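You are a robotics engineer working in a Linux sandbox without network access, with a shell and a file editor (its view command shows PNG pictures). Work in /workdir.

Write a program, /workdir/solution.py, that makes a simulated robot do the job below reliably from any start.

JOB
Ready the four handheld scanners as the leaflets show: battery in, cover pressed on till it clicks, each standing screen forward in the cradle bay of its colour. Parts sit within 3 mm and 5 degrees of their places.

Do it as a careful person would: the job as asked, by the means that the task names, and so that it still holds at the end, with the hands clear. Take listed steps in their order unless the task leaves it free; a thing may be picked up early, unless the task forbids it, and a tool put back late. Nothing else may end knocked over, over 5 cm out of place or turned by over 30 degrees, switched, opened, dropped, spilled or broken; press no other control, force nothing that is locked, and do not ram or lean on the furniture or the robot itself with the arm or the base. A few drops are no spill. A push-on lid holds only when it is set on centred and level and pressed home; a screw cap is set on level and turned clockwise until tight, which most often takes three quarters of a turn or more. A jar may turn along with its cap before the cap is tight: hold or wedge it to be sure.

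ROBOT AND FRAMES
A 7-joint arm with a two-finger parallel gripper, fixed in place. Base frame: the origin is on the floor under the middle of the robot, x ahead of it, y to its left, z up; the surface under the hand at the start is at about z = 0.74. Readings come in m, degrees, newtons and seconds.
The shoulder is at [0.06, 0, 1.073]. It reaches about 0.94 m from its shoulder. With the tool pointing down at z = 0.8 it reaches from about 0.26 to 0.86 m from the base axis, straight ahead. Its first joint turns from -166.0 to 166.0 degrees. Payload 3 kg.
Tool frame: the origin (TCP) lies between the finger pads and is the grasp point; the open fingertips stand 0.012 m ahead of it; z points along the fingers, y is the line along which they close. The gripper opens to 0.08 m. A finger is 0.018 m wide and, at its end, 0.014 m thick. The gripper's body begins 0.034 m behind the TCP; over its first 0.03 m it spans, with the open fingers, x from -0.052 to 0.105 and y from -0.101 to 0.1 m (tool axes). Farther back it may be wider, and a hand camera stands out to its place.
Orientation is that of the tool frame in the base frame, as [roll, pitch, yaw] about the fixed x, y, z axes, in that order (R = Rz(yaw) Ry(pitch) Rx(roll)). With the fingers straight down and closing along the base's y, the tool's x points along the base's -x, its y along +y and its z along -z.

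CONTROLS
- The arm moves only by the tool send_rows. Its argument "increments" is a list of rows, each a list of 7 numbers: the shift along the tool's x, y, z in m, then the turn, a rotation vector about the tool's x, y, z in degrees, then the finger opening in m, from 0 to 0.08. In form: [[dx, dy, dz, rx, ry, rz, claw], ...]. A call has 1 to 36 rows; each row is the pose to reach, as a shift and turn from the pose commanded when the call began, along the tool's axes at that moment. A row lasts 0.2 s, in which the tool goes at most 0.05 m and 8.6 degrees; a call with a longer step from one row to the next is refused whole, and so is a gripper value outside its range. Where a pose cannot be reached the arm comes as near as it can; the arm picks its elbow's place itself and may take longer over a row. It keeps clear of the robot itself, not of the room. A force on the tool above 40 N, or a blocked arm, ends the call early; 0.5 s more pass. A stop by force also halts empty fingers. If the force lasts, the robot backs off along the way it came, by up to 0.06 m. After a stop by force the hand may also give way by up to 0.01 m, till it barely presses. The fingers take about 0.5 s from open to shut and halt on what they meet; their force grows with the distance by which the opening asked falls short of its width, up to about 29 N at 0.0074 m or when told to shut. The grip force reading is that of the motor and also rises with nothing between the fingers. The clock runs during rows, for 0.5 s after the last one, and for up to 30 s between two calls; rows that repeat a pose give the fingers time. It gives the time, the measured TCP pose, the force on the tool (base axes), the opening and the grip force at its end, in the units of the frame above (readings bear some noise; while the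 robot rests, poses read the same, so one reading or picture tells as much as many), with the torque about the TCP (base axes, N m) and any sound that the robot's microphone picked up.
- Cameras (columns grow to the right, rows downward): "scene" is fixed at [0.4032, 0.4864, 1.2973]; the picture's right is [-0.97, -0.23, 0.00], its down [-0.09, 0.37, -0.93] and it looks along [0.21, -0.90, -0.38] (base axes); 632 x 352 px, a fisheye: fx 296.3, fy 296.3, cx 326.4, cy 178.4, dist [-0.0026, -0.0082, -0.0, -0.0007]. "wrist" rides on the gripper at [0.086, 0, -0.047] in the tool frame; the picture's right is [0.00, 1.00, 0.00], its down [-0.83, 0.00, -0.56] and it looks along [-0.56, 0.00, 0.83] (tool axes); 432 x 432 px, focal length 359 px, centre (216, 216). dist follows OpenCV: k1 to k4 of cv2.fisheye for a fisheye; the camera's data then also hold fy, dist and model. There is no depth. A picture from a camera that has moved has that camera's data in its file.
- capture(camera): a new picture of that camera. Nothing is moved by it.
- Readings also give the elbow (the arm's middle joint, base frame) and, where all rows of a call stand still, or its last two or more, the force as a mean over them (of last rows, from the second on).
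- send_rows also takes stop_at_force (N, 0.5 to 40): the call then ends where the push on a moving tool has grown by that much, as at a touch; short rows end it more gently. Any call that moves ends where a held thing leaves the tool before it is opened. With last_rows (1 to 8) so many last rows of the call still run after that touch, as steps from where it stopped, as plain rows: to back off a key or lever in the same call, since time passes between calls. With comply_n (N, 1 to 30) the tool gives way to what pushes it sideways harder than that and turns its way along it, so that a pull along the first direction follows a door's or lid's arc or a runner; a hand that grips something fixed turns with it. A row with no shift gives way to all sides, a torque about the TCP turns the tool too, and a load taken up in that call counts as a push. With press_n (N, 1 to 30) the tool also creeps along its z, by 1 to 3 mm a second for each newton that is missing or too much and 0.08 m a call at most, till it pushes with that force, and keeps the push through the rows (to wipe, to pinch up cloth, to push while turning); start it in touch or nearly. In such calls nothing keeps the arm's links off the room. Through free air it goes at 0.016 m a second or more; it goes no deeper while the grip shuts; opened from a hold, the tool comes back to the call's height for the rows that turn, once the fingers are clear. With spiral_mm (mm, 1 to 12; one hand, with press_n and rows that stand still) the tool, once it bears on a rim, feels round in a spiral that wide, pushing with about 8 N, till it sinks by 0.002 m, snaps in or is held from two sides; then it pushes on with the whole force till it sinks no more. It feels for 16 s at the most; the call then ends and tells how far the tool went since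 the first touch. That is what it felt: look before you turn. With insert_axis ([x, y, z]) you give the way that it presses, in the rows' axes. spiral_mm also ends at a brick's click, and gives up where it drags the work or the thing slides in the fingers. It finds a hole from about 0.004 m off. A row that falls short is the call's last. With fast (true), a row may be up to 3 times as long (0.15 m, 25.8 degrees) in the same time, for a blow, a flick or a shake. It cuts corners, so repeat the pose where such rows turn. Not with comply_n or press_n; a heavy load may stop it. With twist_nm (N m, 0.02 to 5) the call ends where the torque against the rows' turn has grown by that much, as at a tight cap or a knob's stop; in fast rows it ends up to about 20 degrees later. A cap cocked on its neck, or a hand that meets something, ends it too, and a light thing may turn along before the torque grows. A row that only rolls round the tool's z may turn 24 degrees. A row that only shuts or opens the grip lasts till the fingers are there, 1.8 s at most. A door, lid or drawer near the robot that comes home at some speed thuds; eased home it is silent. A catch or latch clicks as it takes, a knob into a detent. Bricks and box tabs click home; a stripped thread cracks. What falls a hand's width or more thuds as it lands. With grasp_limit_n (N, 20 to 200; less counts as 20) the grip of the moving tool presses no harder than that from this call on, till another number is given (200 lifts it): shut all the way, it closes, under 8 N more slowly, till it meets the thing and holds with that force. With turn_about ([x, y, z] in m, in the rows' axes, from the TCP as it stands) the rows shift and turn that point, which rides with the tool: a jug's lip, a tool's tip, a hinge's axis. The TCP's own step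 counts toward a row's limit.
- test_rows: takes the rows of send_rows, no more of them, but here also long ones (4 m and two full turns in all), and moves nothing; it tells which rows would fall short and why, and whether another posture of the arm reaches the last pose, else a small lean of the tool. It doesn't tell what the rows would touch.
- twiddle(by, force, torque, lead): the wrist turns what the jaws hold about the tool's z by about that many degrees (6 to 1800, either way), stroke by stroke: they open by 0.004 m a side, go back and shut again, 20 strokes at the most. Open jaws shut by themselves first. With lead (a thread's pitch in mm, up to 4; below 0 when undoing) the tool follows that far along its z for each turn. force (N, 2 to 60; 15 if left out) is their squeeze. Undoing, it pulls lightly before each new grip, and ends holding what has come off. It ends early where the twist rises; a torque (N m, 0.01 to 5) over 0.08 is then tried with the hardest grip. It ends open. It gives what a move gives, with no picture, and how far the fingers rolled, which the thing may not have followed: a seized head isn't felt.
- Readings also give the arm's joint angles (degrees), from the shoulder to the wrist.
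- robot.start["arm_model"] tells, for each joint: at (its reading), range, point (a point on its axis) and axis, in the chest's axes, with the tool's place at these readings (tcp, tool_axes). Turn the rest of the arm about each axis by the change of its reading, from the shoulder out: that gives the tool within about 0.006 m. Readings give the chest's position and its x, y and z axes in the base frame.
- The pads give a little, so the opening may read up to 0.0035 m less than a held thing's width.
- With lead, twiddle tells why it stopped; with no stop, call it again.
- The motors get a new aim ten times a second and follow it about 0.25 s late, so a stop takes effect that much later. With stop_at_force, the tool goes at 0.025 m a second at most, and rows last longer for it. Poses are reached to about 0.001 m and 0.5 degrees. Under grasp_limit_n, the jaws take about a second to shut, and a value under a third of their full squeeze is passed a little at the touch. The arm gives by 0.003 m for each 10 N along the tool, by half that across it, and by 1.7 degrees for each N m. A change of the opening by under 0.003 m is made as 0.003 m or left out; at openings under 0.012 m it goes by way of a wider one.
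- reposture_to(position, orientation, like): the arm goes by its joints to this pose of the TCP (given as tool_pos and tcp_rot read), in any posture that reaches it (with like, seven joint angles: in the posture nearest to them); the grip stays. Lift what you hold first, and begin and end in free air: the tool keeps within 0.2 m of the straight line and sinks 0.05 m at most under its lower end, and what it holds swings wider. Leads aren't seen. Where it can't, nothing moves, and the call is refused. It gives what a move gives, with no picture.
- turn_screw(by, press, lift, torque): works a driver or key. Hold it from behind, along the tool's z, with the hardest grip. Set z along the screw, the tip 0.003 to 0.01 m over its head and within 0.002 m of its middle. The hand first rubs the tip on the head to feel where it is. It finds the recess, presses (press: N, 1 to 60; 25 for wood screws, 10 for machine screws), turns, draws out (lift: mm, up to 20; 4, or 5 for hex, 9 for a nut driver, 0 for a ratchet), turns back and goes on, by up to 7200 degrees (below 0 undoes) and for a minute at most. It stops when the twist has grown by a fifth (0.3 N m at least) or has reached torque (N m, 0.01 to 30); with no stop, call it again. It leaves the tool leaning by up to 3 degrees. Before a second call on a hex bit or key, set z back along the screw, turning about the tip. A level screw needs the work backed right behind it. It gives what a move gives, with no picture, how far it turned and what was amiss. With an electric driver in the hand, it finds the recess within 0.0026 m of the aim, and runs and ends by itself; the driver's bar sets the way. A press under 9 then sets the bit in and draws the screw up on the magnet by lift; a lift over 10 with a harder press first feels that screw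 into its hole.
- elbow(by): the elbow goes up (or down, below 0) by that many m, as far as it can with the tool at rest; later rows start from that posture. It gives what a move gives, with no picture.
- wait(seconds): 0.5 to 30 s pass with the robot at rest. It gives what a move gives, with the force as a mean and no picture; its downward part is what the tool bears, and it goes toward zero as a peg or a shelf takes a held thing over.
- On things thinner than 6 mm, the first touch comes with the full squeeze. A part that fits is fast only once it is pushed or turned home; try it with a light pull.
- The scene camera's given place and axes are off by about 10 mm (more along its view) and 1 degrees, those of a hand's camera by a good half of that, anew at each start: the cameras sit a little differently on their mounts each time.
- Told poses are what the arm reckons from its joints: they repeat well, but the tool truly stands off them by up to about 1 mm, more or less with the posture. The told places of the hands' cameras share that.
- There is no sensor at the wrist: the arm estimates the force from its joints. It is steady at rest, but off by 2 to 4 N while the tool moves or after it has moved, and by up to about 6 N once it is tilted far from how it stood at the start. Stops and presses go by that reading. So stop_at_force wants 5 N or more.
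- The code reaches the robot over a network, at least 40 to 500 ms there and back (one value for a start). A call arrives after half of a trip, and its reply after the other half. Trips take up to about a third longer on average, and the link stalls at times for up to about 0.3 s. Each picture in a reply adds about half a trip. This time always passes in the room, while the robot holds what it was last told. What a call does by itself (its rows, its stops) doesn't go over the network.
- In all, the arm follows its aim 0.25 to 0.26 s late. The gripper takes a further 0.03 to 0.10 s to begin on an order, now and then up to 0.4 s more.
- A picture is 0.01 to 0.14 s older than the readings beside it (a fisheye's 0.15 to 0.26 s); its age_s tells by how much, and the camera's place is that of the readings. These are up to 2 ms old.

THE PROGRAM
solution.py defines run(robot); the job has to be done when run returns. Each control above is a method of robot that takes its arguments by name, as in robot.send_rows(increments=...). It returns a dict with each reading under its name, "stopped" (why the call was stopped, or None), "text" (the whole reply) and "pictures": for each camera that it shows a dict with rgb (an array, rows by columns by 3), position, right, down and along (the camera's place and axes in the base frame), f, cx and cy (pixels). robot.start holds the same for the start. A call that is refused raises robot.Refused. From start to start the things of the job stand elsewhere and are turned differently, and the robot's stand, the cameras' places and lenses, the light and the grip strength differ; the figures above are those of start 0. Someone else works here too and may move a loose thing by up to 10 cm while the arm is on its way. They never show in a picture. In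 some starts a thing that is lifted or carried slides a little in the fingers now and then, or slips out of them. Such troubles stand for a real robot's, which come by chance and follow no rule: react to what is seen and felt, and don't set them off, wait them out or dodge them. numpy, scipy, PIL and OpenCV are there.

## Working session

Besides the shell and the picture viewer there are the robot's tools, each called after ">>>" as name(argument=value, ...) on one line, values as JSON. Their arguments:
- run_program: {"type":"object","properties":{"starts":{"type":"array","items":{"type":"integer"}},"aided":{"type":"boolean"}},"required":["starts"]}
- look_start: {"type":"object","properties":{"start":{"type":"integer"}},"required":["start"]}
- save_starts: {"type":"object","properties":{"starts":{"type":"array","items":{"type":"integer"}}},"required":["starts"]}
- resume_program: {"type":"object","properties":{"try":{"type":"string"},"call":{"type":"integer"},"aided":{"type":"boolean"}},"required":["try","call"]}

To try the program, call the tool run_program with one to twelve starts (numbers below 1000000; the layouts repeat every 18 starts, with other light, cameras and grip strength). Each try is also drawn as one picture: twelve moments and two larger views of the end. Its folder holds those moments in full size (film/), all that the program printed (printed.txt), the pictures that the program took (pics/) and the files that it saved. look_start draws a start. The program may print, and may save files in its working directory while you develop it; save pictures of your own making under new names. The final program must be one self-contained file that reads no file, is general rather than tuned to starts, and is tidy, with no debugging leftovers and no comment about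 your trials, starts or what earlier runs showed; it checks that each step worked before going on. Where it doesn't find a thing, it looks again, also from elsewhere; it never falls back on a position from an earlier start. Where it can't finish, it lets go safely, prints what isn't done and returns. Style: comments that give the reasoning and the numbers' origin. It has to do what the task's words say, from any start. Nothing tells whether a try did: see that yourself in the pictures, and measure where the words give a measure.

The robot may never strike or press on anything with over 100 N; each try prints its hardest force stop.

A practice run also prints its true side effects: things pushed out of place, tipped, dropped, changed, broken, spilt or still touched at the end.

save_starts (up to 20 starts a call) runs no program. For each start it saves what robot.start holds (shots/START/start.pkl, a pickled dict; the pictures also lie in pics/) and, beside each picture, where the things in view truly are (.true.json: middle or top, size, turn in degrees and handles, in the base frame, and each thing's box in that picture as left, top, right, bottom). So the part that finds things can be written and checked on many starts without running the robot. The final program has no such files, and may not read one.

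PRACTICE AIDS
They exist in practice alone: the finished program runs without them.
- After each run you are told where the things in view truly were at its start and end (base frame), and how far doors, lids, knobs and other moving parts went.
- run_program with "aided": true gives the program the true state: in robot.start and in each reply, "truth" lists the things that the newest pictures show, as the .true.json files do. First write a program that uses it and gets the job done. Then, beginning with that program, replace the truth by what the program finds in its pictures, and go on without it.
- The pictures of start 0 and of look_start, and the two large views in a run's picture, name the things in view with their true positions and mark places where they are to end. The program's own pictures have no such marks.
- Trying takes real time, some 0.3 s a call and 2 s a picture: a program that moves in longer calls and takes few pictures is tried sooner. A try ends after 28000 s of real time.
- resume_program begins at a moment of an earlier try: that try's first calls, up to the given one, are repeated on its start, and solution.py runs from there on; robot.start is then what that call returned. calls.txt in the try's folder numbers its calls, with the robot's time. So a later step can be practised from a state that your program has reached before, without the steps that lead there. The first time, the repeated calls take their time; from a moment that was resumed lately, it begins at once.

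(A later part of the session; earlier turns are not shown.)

```bash
cd /workdir && ls && wc -l src/*.py && cat mk.sh && cat src/p1_head.py src/p2_things.py
```

```text
__pycache__
core.py
dev.py
e1.py
e2.py
e3.py
e4.py
e5.py
e6.py
e7.py
e8.py
ed.py
g1.py
g2.py
g3.py
g4.py
geo.py
lib0.py
mk.sh
off.py
pics
plot.py
runs
sheet.py
shots
solution.py
src
st1.py
start0
t1.py
t2.py
t3.py
t4.py
t5.py
t6.py
t7.py
t8.py
t9.py
tmp
view.py
why.py
x1.py
   92 src/p1_head.py
  127 src/p2_things.py
  257 src/p3_see.py
   82 src/p4_find.py
  172 src/p5_arm.py
  147 src/p6_bench.py
  188 src/p7_plan.py
  528 src/p8_job.py
 1593 total
cd /workdir; cat src/p[0-9]*.py > core.py
if [ "$1" = final ]; then cp core.py solution.py; else cat core.py dev.py $1 > solution.py; fi
python3 -m py_compile solution.py; wc -l solution.py
"""Ready four handheld scanners: battery in, cover clicked on, upright in the bay of their colour.

All seeing is done with the wrist camera. Things are found by their colour and then measured by
fitting their known outlines to the picture's edges. Lengths are in m, angles in degrees.
"""
from collections import namedtuple
from contextlib import suppress
from functools import cached_property
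from itertools import product

import cv2
import numpy as np
from scipy.ndimage import gaussian_filter1d, minimum_filter1d
from scipy.optimize import linear_sum_assignment
from scipy.spatial.transform import Rotation

# ------------------------------------------------------------------------------------ geometry

X, Y, Z = np.eye(3)


def frame(place=(0, 0, 0), turn=(0, 0, 0)):
    """The 4 x 4 pose with this origin and this rotation vector."""
    pose = np.eye(4)
    pose[:3, :3] = cv2.Rodrigues(np.radians(np.array(turn, float)))[0]
    pose[:3, 3] = place
    return pose


def twist_of(pose):
    return np.r_[pose[:3, 3], Rotation.from_matrix(pose[:3, :3]).as_rotvec(degrees=True)]


def inv(pose):
    return np.linalg.inv(pose)


def carry(pose, points):
    return points @ pose[:3, :3].T + pose[:3, 3]


def bearing(vector):
    return np.degrees(np.arctan2(vector[1], vector[0]))


def angle(u, v):
    return np.degrees(np.arccos(np.clip(u @ v, -1, 1)))


def wrap(degrees, low=-180):
    return (degrees - low) % 360 + low


def gap(a, b):
    """How far apart the origins of two poses are."""
    return np.linalg.norm(a[:3, 3] - b[:3, 3])


def ramp(value, zero, one):
    return np.clip((value - zero) / (one - zero), 0, 1)


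def grid(*axes):
    return np.array(list(product(*axes)), float)


def nudge(pose, twist, axes):
    """The pose shifted along and turned about the given axes, round its own origin."""
    moved = frame(turn=axes @ twist[3:]) @ pose
    moved[:3, 3] = pose[:3, 3] + axes @ twist[:3]
    return moved


def box_distance(points, box):
    """Distance of each point from a box (pose, half sizes); below zero inside it."""
    beyond = np.abs(carry(inv(box[0]), points)) - box[1]
    return np.linalg.norm(np.maximum(beyond, 0), axis=1) + np.minimum(beyond.max(1), 0)


def hidden(eye, points, boxes):
    """Which points are behind or in one of the boxes, seen from the eye."""
    behind = np.zeros(len(points), bool)
    for pose, half in boxes:
        back = inv(pose)
        start = carry(back, eye)
        way = carry(back, points) - start + 1e-12
        low, high = (-half - start) / way, (half - start) / way
        enter, leave = np.minimum(low, high).max(1), np.maximum(low, high).min(1)
        behind |= (enter < leave) & (enter < 1) & (leave > 0)
    return behind


# -------------------------------------------------------------------------------------- things
# The sizes were measured on the things themselves, by fitting these outlines to close pictures
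# from several sides. A thing's origin is its middle. A scanner's x points to its black head and
# its z out of its back, where the battery goes.

COLOURS = ("yellow", "red", "green", "white")
PAINT_OF = {"battery": "blue", "cover": "black", "cradle": "light"}
HALF = {"scanner": np.array([0.0748, 0.0277, 0.012]),
        "battery": np.array([0.029, 0.019, 0.0085]),
        "cover": np.array([0.033, 0.023, 0.0065])}
ROUNDING = {"scanner": 0.0038, "battery": 0.002, "cover": 0.0024}
HEAD_X = 0.062                                   # where the black head begins
WELL_X, WELL_HALF = 0.0037, (0.02975, 0.01975)   # the battery well: 0.75 mm of play a side
GLASS_X, GLASS_HALF = -0.007, (0.0635, 0.0235)   # screen and keys, on the front
# The battery stands 9 mm proud of its 8 mm deep well; the cover sits over it on the back.
SEAT = {"battery": frame((WELL_X, 0, 0.0125)), "cover": frame((WELL_X, 0, 0.0185))}
# The cradle's origin is on the table under the middle of its row of bays; x points to its rear.
BAYS_Y = (0.132, 0.044, -0.044, -0.132)
BAY_FLOOR, BAY_MOUTH = 0.016, 0.046
CRADLE_BOXES = [(frame((0, 0, 0.023)), np.array([0.030, 0.176, 0.023])),
                (frame((-0.0085, 0, 0.008)), np.array([0.041, 0.182, 0.008])),
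                (frame((0, 0, 0.004)), np.array([0.014, 0.205, 0.004]))]   # the bolted tabs
FLAT_LABEL, UPRIGHT_LABEL = (-0.0393, 0, 0.0161), (-0.0302, 0, 0.0313)

# An outline is an array of edge points. An edge between two faces (normals a and b) counts only
# where it is a silhouette. A painted edge lies on face a, and b leads out of the colour.
EDGE = np.dtype([("at", float, 3), ("along", float, 3), ("a", float, 3), ("b", float, 3),
                 ("radius", float), ("painted", bool), ("colour", "U6")])


def edge(middle, half_way, a, b, colour, radius=0.0, painted=False):
    """Points about 4 mm apart on the edge that runs half_way to either side of the middle."""
    length = np.linalg.norm(half_way)
    count = max(3, round(length / 0.002))
    return np.array([(middle + step * half_way, half_way / length, a, b, radius, painted, colour)
                     for step in np.linspace(-1, 1, count + 2)[1:-1]], EDGE)


def box_outline(half, radius, colour, middle=(0, 0, 0)):
    core = np.diag(half - radius)
    return np.concatenate([
        edge(middle + s * core[i] + t * core[j], core[3 - i - j],
             s * np.eye(3)[i], t * np.eye(3)[j], colour, radius)
        for (i, j), s, t in product(((0, 1), (0, 2), (1, 2)), (-1, 1), (-1, 1))])


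def rim(middle, u, v, face, colour, outward, painted=True):
    """A rectangle (half sides u, v) on a face: a patch of the colour, or an opening in it."""
    return np.concatenate([
        edge(middle + s * across, 0.92 * along, face,
             outward * s * across / np.linalg.norm(across), colour, painted=painted)
        for (across, along), s in product(((u, v), (v, u)), (-1, 1))])


def scanner_outline(colour, fitted):
    half, radius = HALF["scanner"], ROUNDING["scanner"]
    body = box_outline(half, radius, colour)
    body["colour"][body["at"][:, 0] > HEAD_X] = "black"
    glass = rim(GLASS_X * X - half[2] * Z, GLASS_HALF[0] * X, GLASS_HALF[1] * Y, -Z, colour, -1)
    pieces = [body, glass[glass["b"][:, 0] < 0.5]]     # its frame is too thin to see at the tail
    for (face, along), side in product(((Z, Y), (Y, Z)), (-1, 1)):
        pieces.append(edge(HEAD_X * X + side * half * face, (half - radius) * along, side * face,
                           X, colour, painted=True))
    if fitted:
        top = fitted[-1]
        pieces.append(box_outline(HALF[top], ROUNDING[top], PAINT_OF[top], SEAT[top][:3, 3]))
    if "cover" not in fitted:
        pieces.append(rim(WELL_X * X + half[2] * Z, WELL_HALF[0] * X, WELL_HALF[1] * Y, Z,
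                          colour, -1, painted=False))
    return np.concatenate(pieces)


def cradle_outline():
    """The two colour labels in front of each bay, all brighter than the black cradle."""
    return np.concatenate([
        rim(y * Y + middle, height, 0.0261 * Y, face, "light", 1) for y in BAYS_Y
        for middle, height, face in ((FLAT_LABEL, 0.0066 * X, Z), (UPRIGHT_LABEL, 0.0116 * Z, -X))])


class Thing:
    """A scanner, a battery, a cover or the cradle, and what is known of it."""

    def __init__(self, kind, colour=None, pose=None):
        self.kind, self.pose = kind, pose
        self.colour = colour or PAINT_OF[kind]
        self.half = HALF.get(kind)
        self.name = f"{colour} {kind}" if colour else kind
        self.fitted = []        # what a scanner has been given so far
        self.docked = self.held = False
        self.lost = pose is None   # not, or no longer, where its pose says
        self.redraw()

    def redraw(self):
        if self.kind == "scanner":
            self.outline = scanner_outline(self.colour, self.fitted)
        elif self.kind == "cradle":
            self.outline = cradle_outline()
        else:
            self.outline = box_outline(self.half, ROUNDING[self.kind], self.colour)

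    def boxes(self, pose=None, grow=0.0):
        pose = self.pose if pose is None else pose
        own = CRADLE_BOXES if self.kind == "cradle" else [(np.eye(4), self.half)]
        own = own + [(SEAT[part], HALF[part]) for part in self.fitted]
        return [(pose @ place, half + grow) for place, half in own]

    def silhouette(self, pose, eye):
        """The outline's points that show from the eye; b becomes the way out of the colour."""
        points = self.outline.copy()
        eye = carry(inv(pose), eye)
        sight = eye - points["at"]
        a, b, painted = points["a"], points["b"], points["painted"]
        # A rounded edge shows where its surface normal is square to the line of sight.
        normal = np.cross(points["along"], sight)
        normal /= np.linalg.norm(normal, axis=1, keepdims=True)
        normal *= np.sign((normal * (a + b)).sum(1, keepdims=True))
        shows = np.where(painted, (a * sight).sum(1) > 0.2 * np.linalg.norm(sight, axis=1),
                         ((normal * a).sum(1) > 0) & ((normal * b).sum(1) > 0))
        points["at"] += points["radius"][:, None] * normal
        points["b"][~painted] = normal[~painted]
        points = points[shows]
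        if self.fitted:
            # The boxes are shrunk so that their square corners do not hide the rounded edges.
            points = points[~hidden(eye, points["at"], self.boxes(np.eye(4), -0.0014))]
        return points
```

```bash
cd /workdir && cat src/p3_see.py src/p4_find.py
```

```text
# -------------------------------------------------------------------------------------- seeing

# Hue and saturation of each paint in the plane of log(red / green) and log(blue / green), with
# the table's colour as the white balance. Shadows leave these ratios alone.
PAINTS = {"red": (-10, 1.2), "yellow": (-75, 1.4), "green": (-133, 0.8), "blue": (143, 0.7)}
CELL = 0.004                      # of the top-down maps, which span 1.1 m round the base
PLAN_AXIS = np.arange(-1.1, 1.1, CELL)
# How far a fit may be expected to move a thing: shifts, then turns. Zero holds it.
IN_HAND = (0.005, 0.001, 0.003, 1, 3, 1)     # tool axes: the pads fix y, and turns about x and z
UNTILTED = (0.005, 0.001, 0.003, 0, 0, 1)
ANYHOW = (0.01, 0.01, 0.01, 10, 10, 10)
GOOD = 0.7                        # the least quality of a fit that is believed
FAIR = 0.5                        # the same, for a fit that only bears out what was expected


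def table_colour(rgb):
    """The blue-grey table's colour in this light, and the share of the picture that has it."""
    pixels = cv2.GaussianBlur(rgb, (0, 0), 1.5)[::4, ::4].reshape(-1, 3)
    tint = np.log((pixels[:, ::2] + 2) / (pixels[:, 1:2] + 2))
    mode = np.array([-0.17, 0.06])                # its tint in neutral light
    for reach in (0.12, 0.08, 0.05):
        near = np.linalg.norm(tint - mode, axis=1) < reach
        if not near.any():
            return np.array([110.0, 130.0, 138.0]), 0.0
        mode = np.median(tint[near], axis=0)
    return np.median(pixels[near], axis=0), near.mean()


class Camera:
    """What all pictures share: the mount's error and the table's colour and height."""

    def __init__(self):
        self.error = np.eye(4)
        self.doubt = 0.007        # of the camera's place, till it is calibrated
        self.white = None
        self.table = 0.74

    @property
    def lying(self):
        """The leeway of a thing on the table; its height is as doubtful as the camera's."""
        return 0.02, 0.02, self.doubt, 0, 0, 20


class View:
    """One wrist picture, with the hand's state at that moment."""

    def __init__(self, picture, tool, opening, camera, held=()):
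        self.rgb = picture["rgb"].astype(np.float32)
        self.told = frame(picture["position"])
        axes = np.transpose([picture[name] for name in ("right", "down", "along")])
        self.told[:3, :3] = Rotation.from_matrix(axes).as_matrix()
        self.focal = picture["f"]
        self.centre = np.array([picture["cx"], picture["cy"]]) - 0.5   # pixel middles are whole
        self.tool, self.opening, self.camera = tool, opening, camera
        self.held = held          # boxes of what is in the hand
        self.maps = None

    @property
    def eye(self):
        return (self.told @ self.camera.error)[:3, 3]

    def project(self, points, error=None):
        local = carry(inv(self.told @ (self.camera.error if error is None else error)), points)
        return self.centre + self.focal * local[..., :2] / np.maximum(local[..., 2:], 1e-3)

    def shows(self, points, boxes=()):
        """Which points are in the picture, clear of the fingers and not behind the boxes."""
        pixels = self.project(points)
        inside = ((pixels > 3) & (pixels < np.array(self.rgb.shape[1::-1]) - 4)).all(1)
        half = np.array([0.011, 0.015, 0.027]) + self.camera.doubt
        fingers = [(self.tool @ frame((0, side * (self.opening / 2 + 0.016), -0.015)), half)
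                   for side in (-1, 1)]
        # An edge in front of the black pads shows no better than one behind them.
        beyond = points + 2 * (points - self.eye)
        return inside & ~hidden(self.eye, beyond, fingers) & ~hidden(self.eye, points, boxes)

    def layer(self, name):
        """A map that is about 1 higher on the named colour than on the table."""
        if self.maps is None:
            level = np.log((cv2.GaussianBlur(self.rgb, (0, 0), 1) + 2) / (self.camera.white + 2))
            level = level.astype(np.float32)
            a, b, light = level[..., 0] - level[..., 1], level[..., 2] - level[..., 1], level.max(2)
            saturation, hue = np.hypot(a, b), bearing((a, b))
            self.maps = {paint: ramp(saturation, 0.3 * full, 0.7 * full)
                         * ramp(np.abs(wrap(hue - own)), 35, 18)
                         for paint, (own, full) in PAINTS.items()}
            # Black and white are both 0.2 warmer than the table; their brightness tells which.
            grey = ramp(a - b, 0.04, 0.17) * ramp(saturation, 0.5, 0.3)
            black = 0.6 * (grey - light - ramp(saturation, 0.3, 0.7))
            self.maps.update(white=0.7 * grey + 0.4 * light, black=black,
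                             light=light, table=ramp(saturation, 0.13, 0.07), rgb=self.rgb)
        return self.maps[name]

    def read(self, name, pixels):
        """A map's values at these pixels."""
        count = pixels.size // 2
        rows = np.resize(pixels.astype(np.float32), (count // 256 + 1, 256, 2))   # remap wants 2-D
        values = cv2.remap(self.layer(name), rows, None, cv2.INTER_LINEAR,
                           borderMode=cv2.BORDER_REPLICATE)
        depth = values.shape[2:]
        return values.reshape(-1, *depth)[:count].reshape(pixels.shape[:-1] + depth)

    def read_own(self, colours, pixels):
        """For each point (first axis), the map of that point's own colour."""
        values = np.zeros(pixels.shape[:-1], np.float32)
        for colour in set(colours):
            values[colours == colour] = self.read(colour, pixels[colours == colour])
        return values

    @cached_property
    def from_above(self):
        """The map cells that show, 10 mm up at the things' mid height: indices, and pixels."""
        cells = np.stack(np.meshgrid(PLAN_AXIS, PLAN_AXIS, indexing="ij"), -1)
        near = np.linalg.norm(cells - self.eye[:2], axis=2) < 0.7
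        points = np.c_[cells[near], np.full(near.sum(), self.camera.table + 0.01)]
        good = self.shows(points, self.held)
        return np.argwhere(near)[good], self.project(points[good])


def image_normals(view, pose, points):
    """Where outline points lie in the picture, and the unit normals out of their colour."""
    pixels, along, out = (view.project(carry(pose, points["at"] + 1e-4 * step))
                          for step in (0, points["along"], points["b"]))
    normal = (along - pixels)[:, ::-1] * [1, -1]
    normal *= np.sign((normal * (out - pixels)).sum(1, keepdims=True))
    return pixels, normal / (np.linalg.norm(normal, axis=1, keepdims=True) + 1e-12)


class Match:
    """The picture's edges that lie within reach (pixels) of a thing's outline at a pose."""

    def __init__(self, view, thing, pose, reach, boxes=()):
        points = thing.silhouette(pose, view.eye)
        shows = view.shows(carry(pose, points["at"]), boxes)
        self.view, self.seen = view, shows.mean()
        # The outlines are true to 0.5 mm, which from close by is more than a pixel.
        self.slack = np.clip(0.0005 * view.focal / np.linalg.norm(pose[:3, 3] - view.eye), 1, 2)
        reach = max(reach, round(5 * self.slack) / 2)
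        self.points = points = points[shows]
        self.pixels, self.normal = image_normals(view, pose, points)
        self.offset = self.weight = np.zeros(len(points))
        self.found = self.pixels
        if not len(points):
            return
        steps = np.arange(-reach - 3, reach + 3.1, 0.5)
        across = self.pixels[:, None] + steps[:, None] * self.normal[:, None]
        sideways = self.normal[:, None, ::-1] * [1, -1]
        lines = [across + shift * sideways for shift in (-1.5, 0, 1.5)]
        rgb = np.mean([view.read("rgb", line) for line in lines], 0)
        colour = np.mean([view.read_own(points["colour"], line) for line in lines], 0)
        # The colour's fall from 2.5 px inside to 2.5 px outside says which edge is the thing's
        # own and not a shadow's; the steepest change of the picture says where exactly it is.
        slope = np.linalg.norm(gaussian_filter1d(rgb, 1.3, axis=1, order=1), axis=2)[:, 5:-5]
        fall = np.clip(colour[:, :-10] - colour[:, 10:], 0, 0.7)
        steps, mid = steps[6:-6], slope[:, 1:-1]
        peak = (mid >= slope[:, :-2]) & (mid >= slope[:, 2:])
        merit = peak * np.sqrt(mid) * fall[:, 1:-1] ** 2 * np.exp(-0.5 * (steps / reach) ** 2)
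        row, best = np.arange(len(points)), merit.argmax(1)
        before, top, after = (slope[row, best + k] for k in range(3))
        self.offset = steps[best] + 0.25 * (after - before) / (2 * top - before - after + 1e-6)
        self.weight = (merit[row, best] > 0) * ramp(fall[row, best + 1], 0.1, 0.3)
        self.offset = np.where(self.weight > 0, self.offset, 0)
        self.found = self.pixels + self.offset[:, None] * self.normal

    @property
    def quality(self):
        """The share of the showing outline that has its edge where it should be.

        The worse of the lengthwise and the crosswise edges counts double, or else a scanner that
        is shifted along itself or taken end for end would still seem to fit.
        """
        good = self.weight * ramp(np.abs(self.offset) / self.slack, 2, 1)
        lengthwise = np.abs(self.points["along"][:, 0]) > 0.5
        shares = [good[group].sum() / max(group.sum(), 5) for group in (lengthwise, ~lengthwise)]
        return (sum(shares) + min(shares)) / 3

    def misfit(self, pose, error=None):
        pixels = self.view.project(carry(pose, self.points["at"]), error)
        return ((pixels - self.found) * self.normal).sum(1)


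def least_misfit(misfit, weight, leeway, start, scale):
    """Robust Gauss-Newton steps; leeway is each value's expected distance from zero."""
    leeway, values = np.array(leeway, float), start.copy()
    units = np.diag(leeway)[leeway > 0]
    for _ in range(4):
        now = misfit(values)
        slopes = np.transpose([(misfit(values + 1e-3 * unit) - now) / 1e-3 for unit in units])
        trust = weight / (1 + (now / scale) ** 2)
        pull = slopes.T @ (trust * now) + values[leeway > 0] / leeway[leeway > 0]
        values -= np.linalg.solve((slopes.T * trust) @ slopes + np.eye(len(units)), pull) @ units
    return values


def refine(view, thing, start, leeway, boxes=(), axes=np.eye(3), reaches=(7, 4, 2.5, 2.5)):
    """Pull the outline onto the picture's edges. Gives the pose and its last match."""
    twist = np.zeros(6)
    for reach in reaches:
        match = Match(view, thing, nudge(start, twist, axes), reach, boxes)
        twist = least_misfit(lambda t: match.misfit(nudge(start, t, axes)), match.weight,
                             leeway, twist, reach / 4)
    pose = nudge(start, twist, axes)
    return pose, Match(view, thing, pose, 2.5, boxes)


def search(view, thing, guesses, shifts, leeway, boxes=(), axes=np.eye(3), keep=3):
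    """Try every guess at every shift for colour contrast along the outline; refine the best."""
    ranked = []
    for guess in guesses:
        points = thing.silhouette(guess, view.eye)
        at = carry(guess, points["at"])
        shows = view.shows(at, boxes)
        if shows.sum() < 12:
            continue
        normal = image_normals(view, guess, points[shows])[1][:, None]
        pixels = view.project(at[shows, None] + shifts)
        # 2.5 mm to either side of the edge spans the steps between the shifts.
        band = normal * max(2.5, 0.0025 * view.focal / np.linalg.norm(guess[:3, 3] - view.eye))
        inner, outer = (view.read_own(points["colour"][shows], pixels + s * band) for s in (-1, 1))
        score = np.clip(inner - outer, -0.2, 0.7).sum(0) / np.sqrt(shows.sum() * len(shows))
        ranked.append((score.max(), frame(shifts[score.argmax()]) @ guess))
    ranked.sort(key=lambda entry: -entry[0])
    fits = [refine(view, thing, pose, leeway, boxes, axes) for _, pose in ranked[:keep]]
    return max(fits, key=lambda fit: fit[1].quality * fit[1].seen ** 0.3, default=(None, None))


def blobs(view, colour):
    """Middles (x, y) of the patches of a colour that have table round them, the widest first."""
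    cells, pixels = view.from_above
    if not len(cells):
        return []
    corner = cells.min(0)
    cells = tuple((cells - corner).T)

    def mean(values, radius):
        sheet = np.zeros(np.max(cells, axis=1) + 1, np.float32)
        sheet[cells] = values
        disc = cv2.getStructuringElement(cv2.MORPH_ELLIPSE, (2 * round(radius / CELL) + 1,) * 2)
        return cv2.filter2D(sheet, -1, disc / disc.sum(), borderType=cv2.BORDER_CONSTANT)

    own, table = view.read(colour, pixels), view.read("table", pixels)
    # 16 mm fits within the narrowest patch, a battery; 60 mm reaches past any thing's side.
    around = mean(table, 0.06)
    contrast = mean(own, 0.016) - mean(own * table, 0.06) / (around + 1e-3) * mean(1, 0.016)
    height = cv2.GaussianBlur(np.clip(contrast, 0, 0.9), (0, 0), 0.008 / CELL)
    peaks = (height == cv2.dilate(height, np.ones((7, 7)))) & (contrast > 0.45) & (around > 0.12)
    return PLAN_AXIS[np.argwhere(peaks)[np.argsort(-height[peaks])] + corner]


def table_round(match):
    """The share of a matched outline that has bare table just outside it."""
    outer = ~match.points["painted"] & (match.points["radius"] > 0)
    if not outer.any():
        return 0.0
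    return match.view.read("table", (match.pixels + 5 * match.normal)[outer]).mean()


def table_shifts(count):
    return grid(*[np.arange(-count, count + 1) * 0.004] * 2, [0])


def resting(thing, pose, table):
    """The pose, raised or lowered so that the thing rests on the table."""
    lowest = min(carry(place, grid(*zip(-half, half)))[:, 2].min()
                 for place, half in thing.boxes(pose))
    return frame((table - lowest) * Z) @ pose


def spot(view, model, boxes):
    """Things like the model that lie on the table, as (merit, pose).

    Nothing is sought behind the boxes, which are those of things already accounted for.
    """
    camera = view.camera
    # A scanner's widest patch of colour is its tail; the small parts look alike end for end.
    scanner = model.kind == "scanner"
    flat = resting(model, frame(0.05 * X * scanner), camera.table)
    found, taken = [], list(boxes)
    for x, y in blobs(view, model.colour):
        if hidden(view.eye, np.array([[x, y, camera.table + 0.01]]), taken)[0]:
            continue
        guesses = [frame((x, y, 0), yaw * Z) @ flat
                   for yaw in (range(0, 360, 8) if scanner else range(0, 180, 12))]
        pose, match = search(view, model, guesses, table_shifts(3), camera.lying, taken)
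        if match and match.quality > GOOD and match.seen > 0.65 and table_round(match) > 0.3:
            found.append((match.quality * match.seen, resting(model, pose, camera.table)))
            taken += model.boxes(pose)
    return found


def spot_cradle(view, cradle, boxes):
    """The best fit of the row of labels, taking each patch of paint for each of the bays."""
    table = view.camera.table
    patches = [(x, y, table) for colour in COLOURS[:3] for x, y in blobs(view, colour)
               if not hidden(view.eye, np.array([[x, y, table + 0.01]]), boxes)[0]]
    # The cradle faces the robot, give or take 40 degrees. Seen aslant, a bay's two labels make
    # one patch 28 mm in front of it.
    guesses = [frame(patch, (bearing(patch) + turn) * Z) @ frame((0.028, -y, 0))
               for patch, y, turn in product(patches[:4], BAYS_Y, range(-40, 41, 2))]
    return search(view, cradle, guesses, table_shifts(3), view.camera.lying, boxes, keep=5)


def bay_colours(view, cradle):
    """For each colour, the y of the bay whose labels have it."""
    labels = grid([0], BAYS_Y, [0])[:, None] + np.concatenate(
        [label + grid([0], np.linspace(-0.018, 0.018, 5), [0])
         for label in (FLAT_LABEL, UPRIGHT_LABEL)])
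    pixels = view.project(carry(cradle.pose, labels))
    shares = np.array([view.read(colour, pixels).mean(1) for colour in COLOURS])
    return {COLOURS[row]: BAYS_Y[column]
            for row, column in zip(*linear_sum_assignment(shares, maximize=True))}


def calibrate(camera, thing, matches, boxes):
    """Find the camera's error, and the table's height, from matches of one thing from all round.

    Only the right error makes all views agree on where the thing lies. Tells whether they do.
    """
    start, values = thing.pose, np.zeros(12)
    leeway = (0.02, 0.02, 0.002, 0, 0, 10) + (0.007,) * 3 + (0.7,) * 3

    def misfit(trial):
        pose, error = nudge(start, trial[:6], np.eye(3)), frame(trial[6:9], trial[9:])
        return np.concatenate([match.misfit(pose, error) for match in matches])

    for scale in (10, 3, 1, 0.6, 0.5):
        weight = np.concatenate([match.weight for match in matches])
        values = least_misfit(misfit, weight, leeway, values, scale)
        pose, camera.error = nudge(start, values[:6], np.eye(3)), frame(values[6:9], values[9:])
        if scale <= 1:
            matches = [Match(match.view, thing, pose, 3, boxes) for match in matches]
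    if min(match.quality for match in matches) < GOOD:
        camera.error = np.eye(4)
        return False
    camera.table += values[2]
    camera.doubt = 0.001
    return True
```

```bash
cd /workdir && cat src/p5_arm.py src/p6_bench.py
```

```text
# ------------------------------------------------------------------------------------- the arm
# An aim is (x, y, z, yaw, pitch). The fingers always close along a level line. Yaw is the hand's
# heading, with the camera at its rear; a pitch above zero swings the fingertips forward.

SHOULDER = np.array([0.06, 0, 1.073])
SWING = 102           # to either side; farther round, the arm would meet the robot's own body
WIDE = 0.08
FINGERTIP = 0.012
GIVE = 0.0003         # m for each N along the tool


class Setback(Exception):
    """A step did not work out; the job recovers and tries again."""


def tool_pose(aim):
    return frame(aim[:3], aim[3] * Z) @ frame(turn=(180 - aim[4]) * Y)


def aim_of(tool):
    yaw = bearing(tool[:3, 1]) - 90
    forward, _, up = frame(turn=-yaw * Z)[:3, :3] @ tool[:3, 2]
    return np.array([*tool[:3, 3], yaw, bearing((-up, forward))])


def aim_for(pose, in_hand):
    """The aim that brings a thing, held like this, to this pose."""
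    aim = aim_of(pose @ inv(in_hand))
    aim[:3] = pose[:3, 3] - tool_pose(aim)[:3, :3] @ in_hand[:3, 3]
    return aim


def raised(aim, height):
    return aim + [0, 0, height, 0, 0]


def backed(aim, distance):
    return aim - [*(distance * tool_pose(aim)[:3, 2]), 0, 0]


def viewpoint(point, yaw, pitch, distance):
    """The aim that has the point in the middle of the picture at this distance."""
    focus = np.array([0.086, 0, -0.047]) + distance * np.array([-0.563, 0, 0.826])
    return np.array([*(point - tool_pose([0, 0, 0, yaw, pitch])[:3, :3] @ focus), yaw, pitch])


def polar(aim):
    """(radius, azimuth, z, wrist turn, pitch) about the first joint.

    The last joint allows wrist turns from -119 to 209, so they are counted round their middle.
    """
    out = aim[:2] - SHOULDER[:2]
    return np.array([np.hypot(*out), bearing(out), aim[2], wrap(aim[3] - bearing(out), -135),
                     aim[4]])


def from_polar(radius, azimuth, z, turn=0, pitch=0):
    x, y, _ = SHOULDER + frame(turn=azimuth * Z)[:3, 0] * radius
    return np.array([x, y, z, azimuth + turn, pitch])


def reachable(aim, spare=0.0):
    # The last joint lies 0.207 m behind the TCP and 0.088 m beside the wrist's middle, which
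    # gets 0.719 m from the shoulder with the arm stretched; 0.712 keeps the elbow bent.
    fingers = tool_pose(aim)[:3, 2]
    joint = aim[:3] - 0.207 * fingers - SHOULDER
    along = joint @ fingers
    stretch = np.hypot(along, np.linalg.norm(joint - along * fingers) - 0.088)
    radius, azimuth, _, turn, _ = polar(aim)
    return stretch < 0.712 - spare and radius > 0.24 and abs(azimuth) <= SWING and -107 < turn < 197


def between(start, end, step, turn):
    """Aims from start to end in steps, swinging round the base so as to keep clear of it."""
    a, b = polar(start), polar(end)
    radial, swing, rise, wrist, pitch = b - a
    shift = np.linalg.norm([radial, np.radians(swing) * max(a[0], b[0]), rise])
    count = int(max(shift / step, np.hypot(swing + wrist, pitch) / turn)) + 1
    return [from_polar(*(a + (b - a) * k / count)) for k in range(1, count + 1)]


def shell(low, high, spacing):
    """Points on the faces of a box."""
    points = grid(*(np.linspace(a, b, int((b - a) / spacing) + 2) for a, b in zip(low, high)))
    return points[(np.isclose(points, low) | np.isclose(points, high)).any(1)]


# The gripper's body with the camera, as the data sheet spans it plus 3 mm, and the wrist behind.
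BODY = np.concatenate([shell((-0.056, -0.104, -0.1), (0.108, 0.104, -0.031), 0.018),
                       shell((-0.06, -0.06, -0.3), (0.06, 0.06, -0.1), 0.05)])


def hand_points(opening):
    """Points all over the hand (tool axes). A finger thickens from 14 mm at its tip."""
    x, side, outer, z = grid((-0.009, 0, 0.009), (-1, 1), (0, 0.5, 1),
                             np.linspace(-0.034, FINGERTIP, 9)).T
    thickness = np.interp(z, (-0.034, -0.011, FINGERTIP), (0.027, 0.017, 0.014))
    return np.concatenate([BODY, np.c_[x, side * (opening / 2 + outer * thickness), z]])


class Arm:
    def __init__(self, robot):
        self.robot = robot
        self.claw = WIDE
        self.note(robot.start)
        self.commanded = self.tool        # rows count from here, and no reading tells it

    def note(self, reply):
        self.reply = reply
        self.tool = frame(reply["tool_pos"])
        self.tool[:3, :3] = Rotation.from_euler("xyz", reply["tcp_rot"], degrees=True).as_matrix()
        self.aim = aim_of(self.tool)
        self.opening = reply["opening"]

    def send(self, aims, **how):
        """Run through the aims, a row each. Gives the reason if the arm was stopped."""
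        # 24 rows of 7 degrees stay under half a turn, so their rotation vectors are unambiguous.
        for first in range(0, len(aims), 24):
            poses = [tool_pose(aim) for aim in aims[first:first + 24]]
            rows = [[*twist_of(inv(self.commanded) @ pose), self.claw] for pose in poses]
            self.note(self.robot.send_rows(increments=np.array(rows).tolist(), **how))
            error = twist_of(inv(poses[-1]) @ self.tool)
            if self.reply["stopped"] or "press_n" in how:
                error[2] += GIVE * how.get("press_n", 0)
            elif how:
                error *= 0        # a touch too light to stop the arm may hold it back
            elif np.abs(error / [0.001, 0.001, 0.001, 0.5, 0.5, 0.5]).max() < 1.5:
                error *= 0.3      # within the arm's own scatter: only a lasting error adds up
            self.commanded = poses[-1] @ frame(error[:3], error[3:])
            if self.reply["stopped"]:
                return self.reply["stopped"]
        return None

    def follow(self, aims, step=0.035, turn=7, **how):
        """Go by way of these aims, pausing for a row at each so as not to cut the corner."""
        path = []
        for start, end in zip([self.aim, *aims], aims):
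            path += between(start, end, step, turn) + [end]
        return self.send(path, **how)

    def miss(self, aim):
        """How far the hand is off the aim; a degree counts as 1 mm, its effect at 57 mm."""
        turn = np.hypot(wrap(aim[3] - self.aim[3]), aim[4] - self.aim[4])
        return max(np.linalg.norm(aim[:3] - self.aim[:3]), turn / 1000)

    def grip(self, claw):
        self.claw = float(np.clip(claw, 0, WIDE))
        self.send([self.aim] * 2)

    def lift_elbow(self):
        """The elbow drifts sideways over many moves, which uses up the last joint's range.

        With the hand leaning the wrist may be straight, and then this would wind it up instead.
        """
        if abs(self.reply["joint angles"][2]) > 20 and abs(self.aim[4]) < 10:
            with suppress(self.robot.Refused):
                self.note(self.robot.elbow(by=0.3))

    def unwind(self, height):
        """Rise, draw in, and there take the plain elbow-up posture, whatever the joints were at."""
        _, azimuth, _, turn, pitch = polar(self.aim)
        azimuth, turn = np.clip(azimuth, -80, 80), np.clip(turn, -90, 180)
        home = from_polar(0.42, azimuth, height, turn)
        self.follow([raised(self.aim, 0.06), from_polar(0.42, azimuth, height, turn, pitch)])
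        turned = Rotation.from_matrix(tool_pose(home)[:3, :3]).as_euler("xyz", degrees=True)
        with suppress(self.robot.Refused):
            self.note(self.robot.reposture_to(position=home[:3].tolist(),
                                              orientation=turned.tolist(),
                                              like=[azimuth, -19, 0, 146, 0, 53, -turn]))
            self.commanded = self.tool


# ----------------------------------------------------------------------------------- the bench

LEAFLET_LEAN = 0.5                # they lean back by 28 degrees: tan 28 = 0.53
ROW_Y = np.arange(-0.8, 0.8, 0.01)


class Bench:
    """What lies where, as far as the pictures have told."""

    def __init__(self):
        self.camera = Camera()
        self.scanners = [Thing("scanner", colour) for colour in COLOURS]
        self.parts = []           # loose batteries and covers
        self.cradle = Thing("cradle")
        self.bays = {}
        self.feet = None          # for each of ROW_Y, the x at which leaflets or the edge begin
        self.inland = None        # top-down map of the distance from the table's edge

    def things(self, but=()):
        return [thing for thing in [self.cradle, *self.scanners, *self.parts]
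                if not (thing.lost or thing.held or thing in but)]

    def boxes(self, but=(), grow=0.0):
        return [box for thing in self.things(but) for box in thing.boxes(grow=grow)]

    def loose(self, kind):
        return [part for part in self.things() if part.kind == kind]

    def missing(self):
        """The things that the job still needs and whose places are not known."""
        names = [thing.name for thing in [self.cradle, *self.scanners] if thing.lost]
        for kind in SEAT:
            needed = sum(kind not in scanner.fitted for scanner in self.scanners)
            at_hand = sum(part.kind == kind and not part.lost for part in self.parts)
            names += [kind] * (needed - at_hand)
        return names

    def berth(self, scanner):
        """Where a scanner is to stand: head up, its back to the cradle's rear."""
        pose = frame((0, self.bays[scanner.colour], BAY_FLOOR + scanner.half[0]))
        pose[:3, :3] = np.transpose([Z, -Y, X])
        return self.cradle.pose @ pose

    def forget(self, which=lambda thing: True):
        """Drop what is known of the loose things, or of some of them."""
        for thing in self.things([self.cradle]):
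            if not thing.docked and which(thing):
                thing.lost = True
        self.parts = [part for part in self.parts if not part.lost]

    def contradicted(self, thing, views, least_seen):
        """Whether the thing should show in a view and does not. If it does, its pose is renewed."""
        doubted = False
        for view in views:
            boxes = self.boxes([thing]) + list(view.held)
            points = carry(thing.pose, thing.silhouette(thing.pose, view.eye)["at"])
            if view.shows(points, boxes).mean() > least_seen:
                pose, match = refine(view, thing, thing.pose, self.camera.lying, boxes)
                if match.quality > (FAIR if gap(pose, thing.pose) < 0.003 else GOOD):
                    thing.pose = resting(thing, pose, self.camera.table)
                    return False
                doubted = True
        return doubted

    def find_scanners(self, views):
        for scanner in self.scanners:
            if scanner.lost:
                found = [find for view in views
                         for find in spot(view, scanner, self.boxes() + list(view.held))
                         if self.on_table(find[1][:3, 3])]
                if found:
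                    scanner.pose, scanner.lost = max(found, key=lambda find: find[0])[1], False

    def find_cradle(self, views):
        boxes = self.boxes([self.cradle])
        fits = [spot_cradle(view, self.cradle, boxes) for view in views]
        fits = [(pose, match) for pose, match in fits if match and match.quality > 0.55]
        if fits:
            pose, match = max(fits, key=lambda fit: fit[1].quality * fit[1].seen)
            self.cradle.pose, self.cradle.lost = resting(self.cradle, pose, self.camera.table), False
            self.bays = bay_colours(match.view, self.cradle)

    def find_parts(self, views):
        for kind in SEAT:
            boxes = self.boxes(grow=self.camera.doubt)
            found = [find for view in views
                     for find in spot(view, Thing(kind), boxes + list(view.held))]
            for _, pose in sorted(found, key=lambda find: -find[0]):
                middle = pose[None, :3, 3]
                if self.on_table(middle[0]) and all(box_distance(middle, box)[0] > 0.012
                                                    for box in self.boxes()):
                    self.parts.append(Thing(kind, pose=pose))

    def absorb(self, views, target=None):
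        """Bring everything up to date with these views. A part of the target is enough to judge."""
        self.forget(lambda thing: self.contradicted(thing, views, 0.4 if thing is target else 0.75))
        self.find_scanners(views)
        self.find_parts(views)

    def chart(self, views):
        """Map the table's extent, and from it the foot of the leaflets behind the cradle."""
        free = np.zeros((len(PLAN_AXIS),) * 2, np.uint8)
        boxes = self.boxes(grow=0.008)
        for view in views:
            cells, _ = view.from_above
            points = np.c_[PLAN_AXIS[cells], np.full(len(cells), self.camera.table)]
            # What the things hide counts as table, but no farther than 50 mm behind the bays.
            masked = hidden(view.eye, points, boxes)
            masked &= carry(inv(self.cradle.pose), points)[:, 0] < 0.05
            bare = view.read("table", view.project(points)) > 0.6
            free[tuple(cells[masked | bare].T)] = 1
        free = cv2.morphologyEx(free, cv2.MORPH_OPEN, np.ones((3, 3)))
        # Parts not yet found leave holes of up to 90 mm, which are no edges.
        free = cv2.morphologyEx(free, cv2.MORPH_CLOSE, cv2.getStructuringElement(
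            cv2.MORPH_ELLIPSE, (round(0.09 / CELL) | 1,) * 2))
        free[[0, -1]] = free[:, [0, -1]] = 0
        self.inland = cv2.distanceTransform(free, cv2.DIST_L2, 3) * CELL
        depths = np.arange(-0.12, 0.2, CELL)
        rows = self.depth_inland(carry(self.cradle.pose, grid(depths, ROW_Y, [0])))
        blocked = rows.reshape(len(depths), -1) == 0
        blocked[-1] = True
        self.feet = minimum_filter1d(depths[blocked.argmax(0)], 7)

    def depth_inland(self, points):
        cells = np.round((points[..., :2] - PLAN_AXIS[0]) / CELL).astype(int)
        return self.inland[tuple(np.clip(cells, 0, len(PLAN_AXIS) - 1).T)]

    def on_table(self, point):
        """Not past the edge or the leaflets' feet: those carry pictures of the things sought."""
        return self.inland is None or self.depth_inland(point) > 0.02

    def clearance(self, points, boxes):
        """The least distance of the points from the boxes and (less 8 mm) from the leaflets."""
        room = [0.05 if points[:, 2].min() > self.camera.table else -1]
        if self.feet is not None:
            x, y, z = carry(inv(self.cradle.pose), points).T
            near = np.abs(y) < 0.6          # farther out the map ends at the table's edge
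            wall = np.interp(y, ROW_Y, self.feet) + LEAFLET_LEAN * z - x - 0.008
            room.append(wall[near].min(initial=1))
        low, high = points.min(0), points.max(0)
        for box in boxes:
            middle = box[0][:3, 3]
            if np.linalg.norm(middle - np.clip(middle, low, high)) < np.linalg.norm(box[1]) + 0.05:
                room.append(box_distance(points, box).min())
        return min(room)
```

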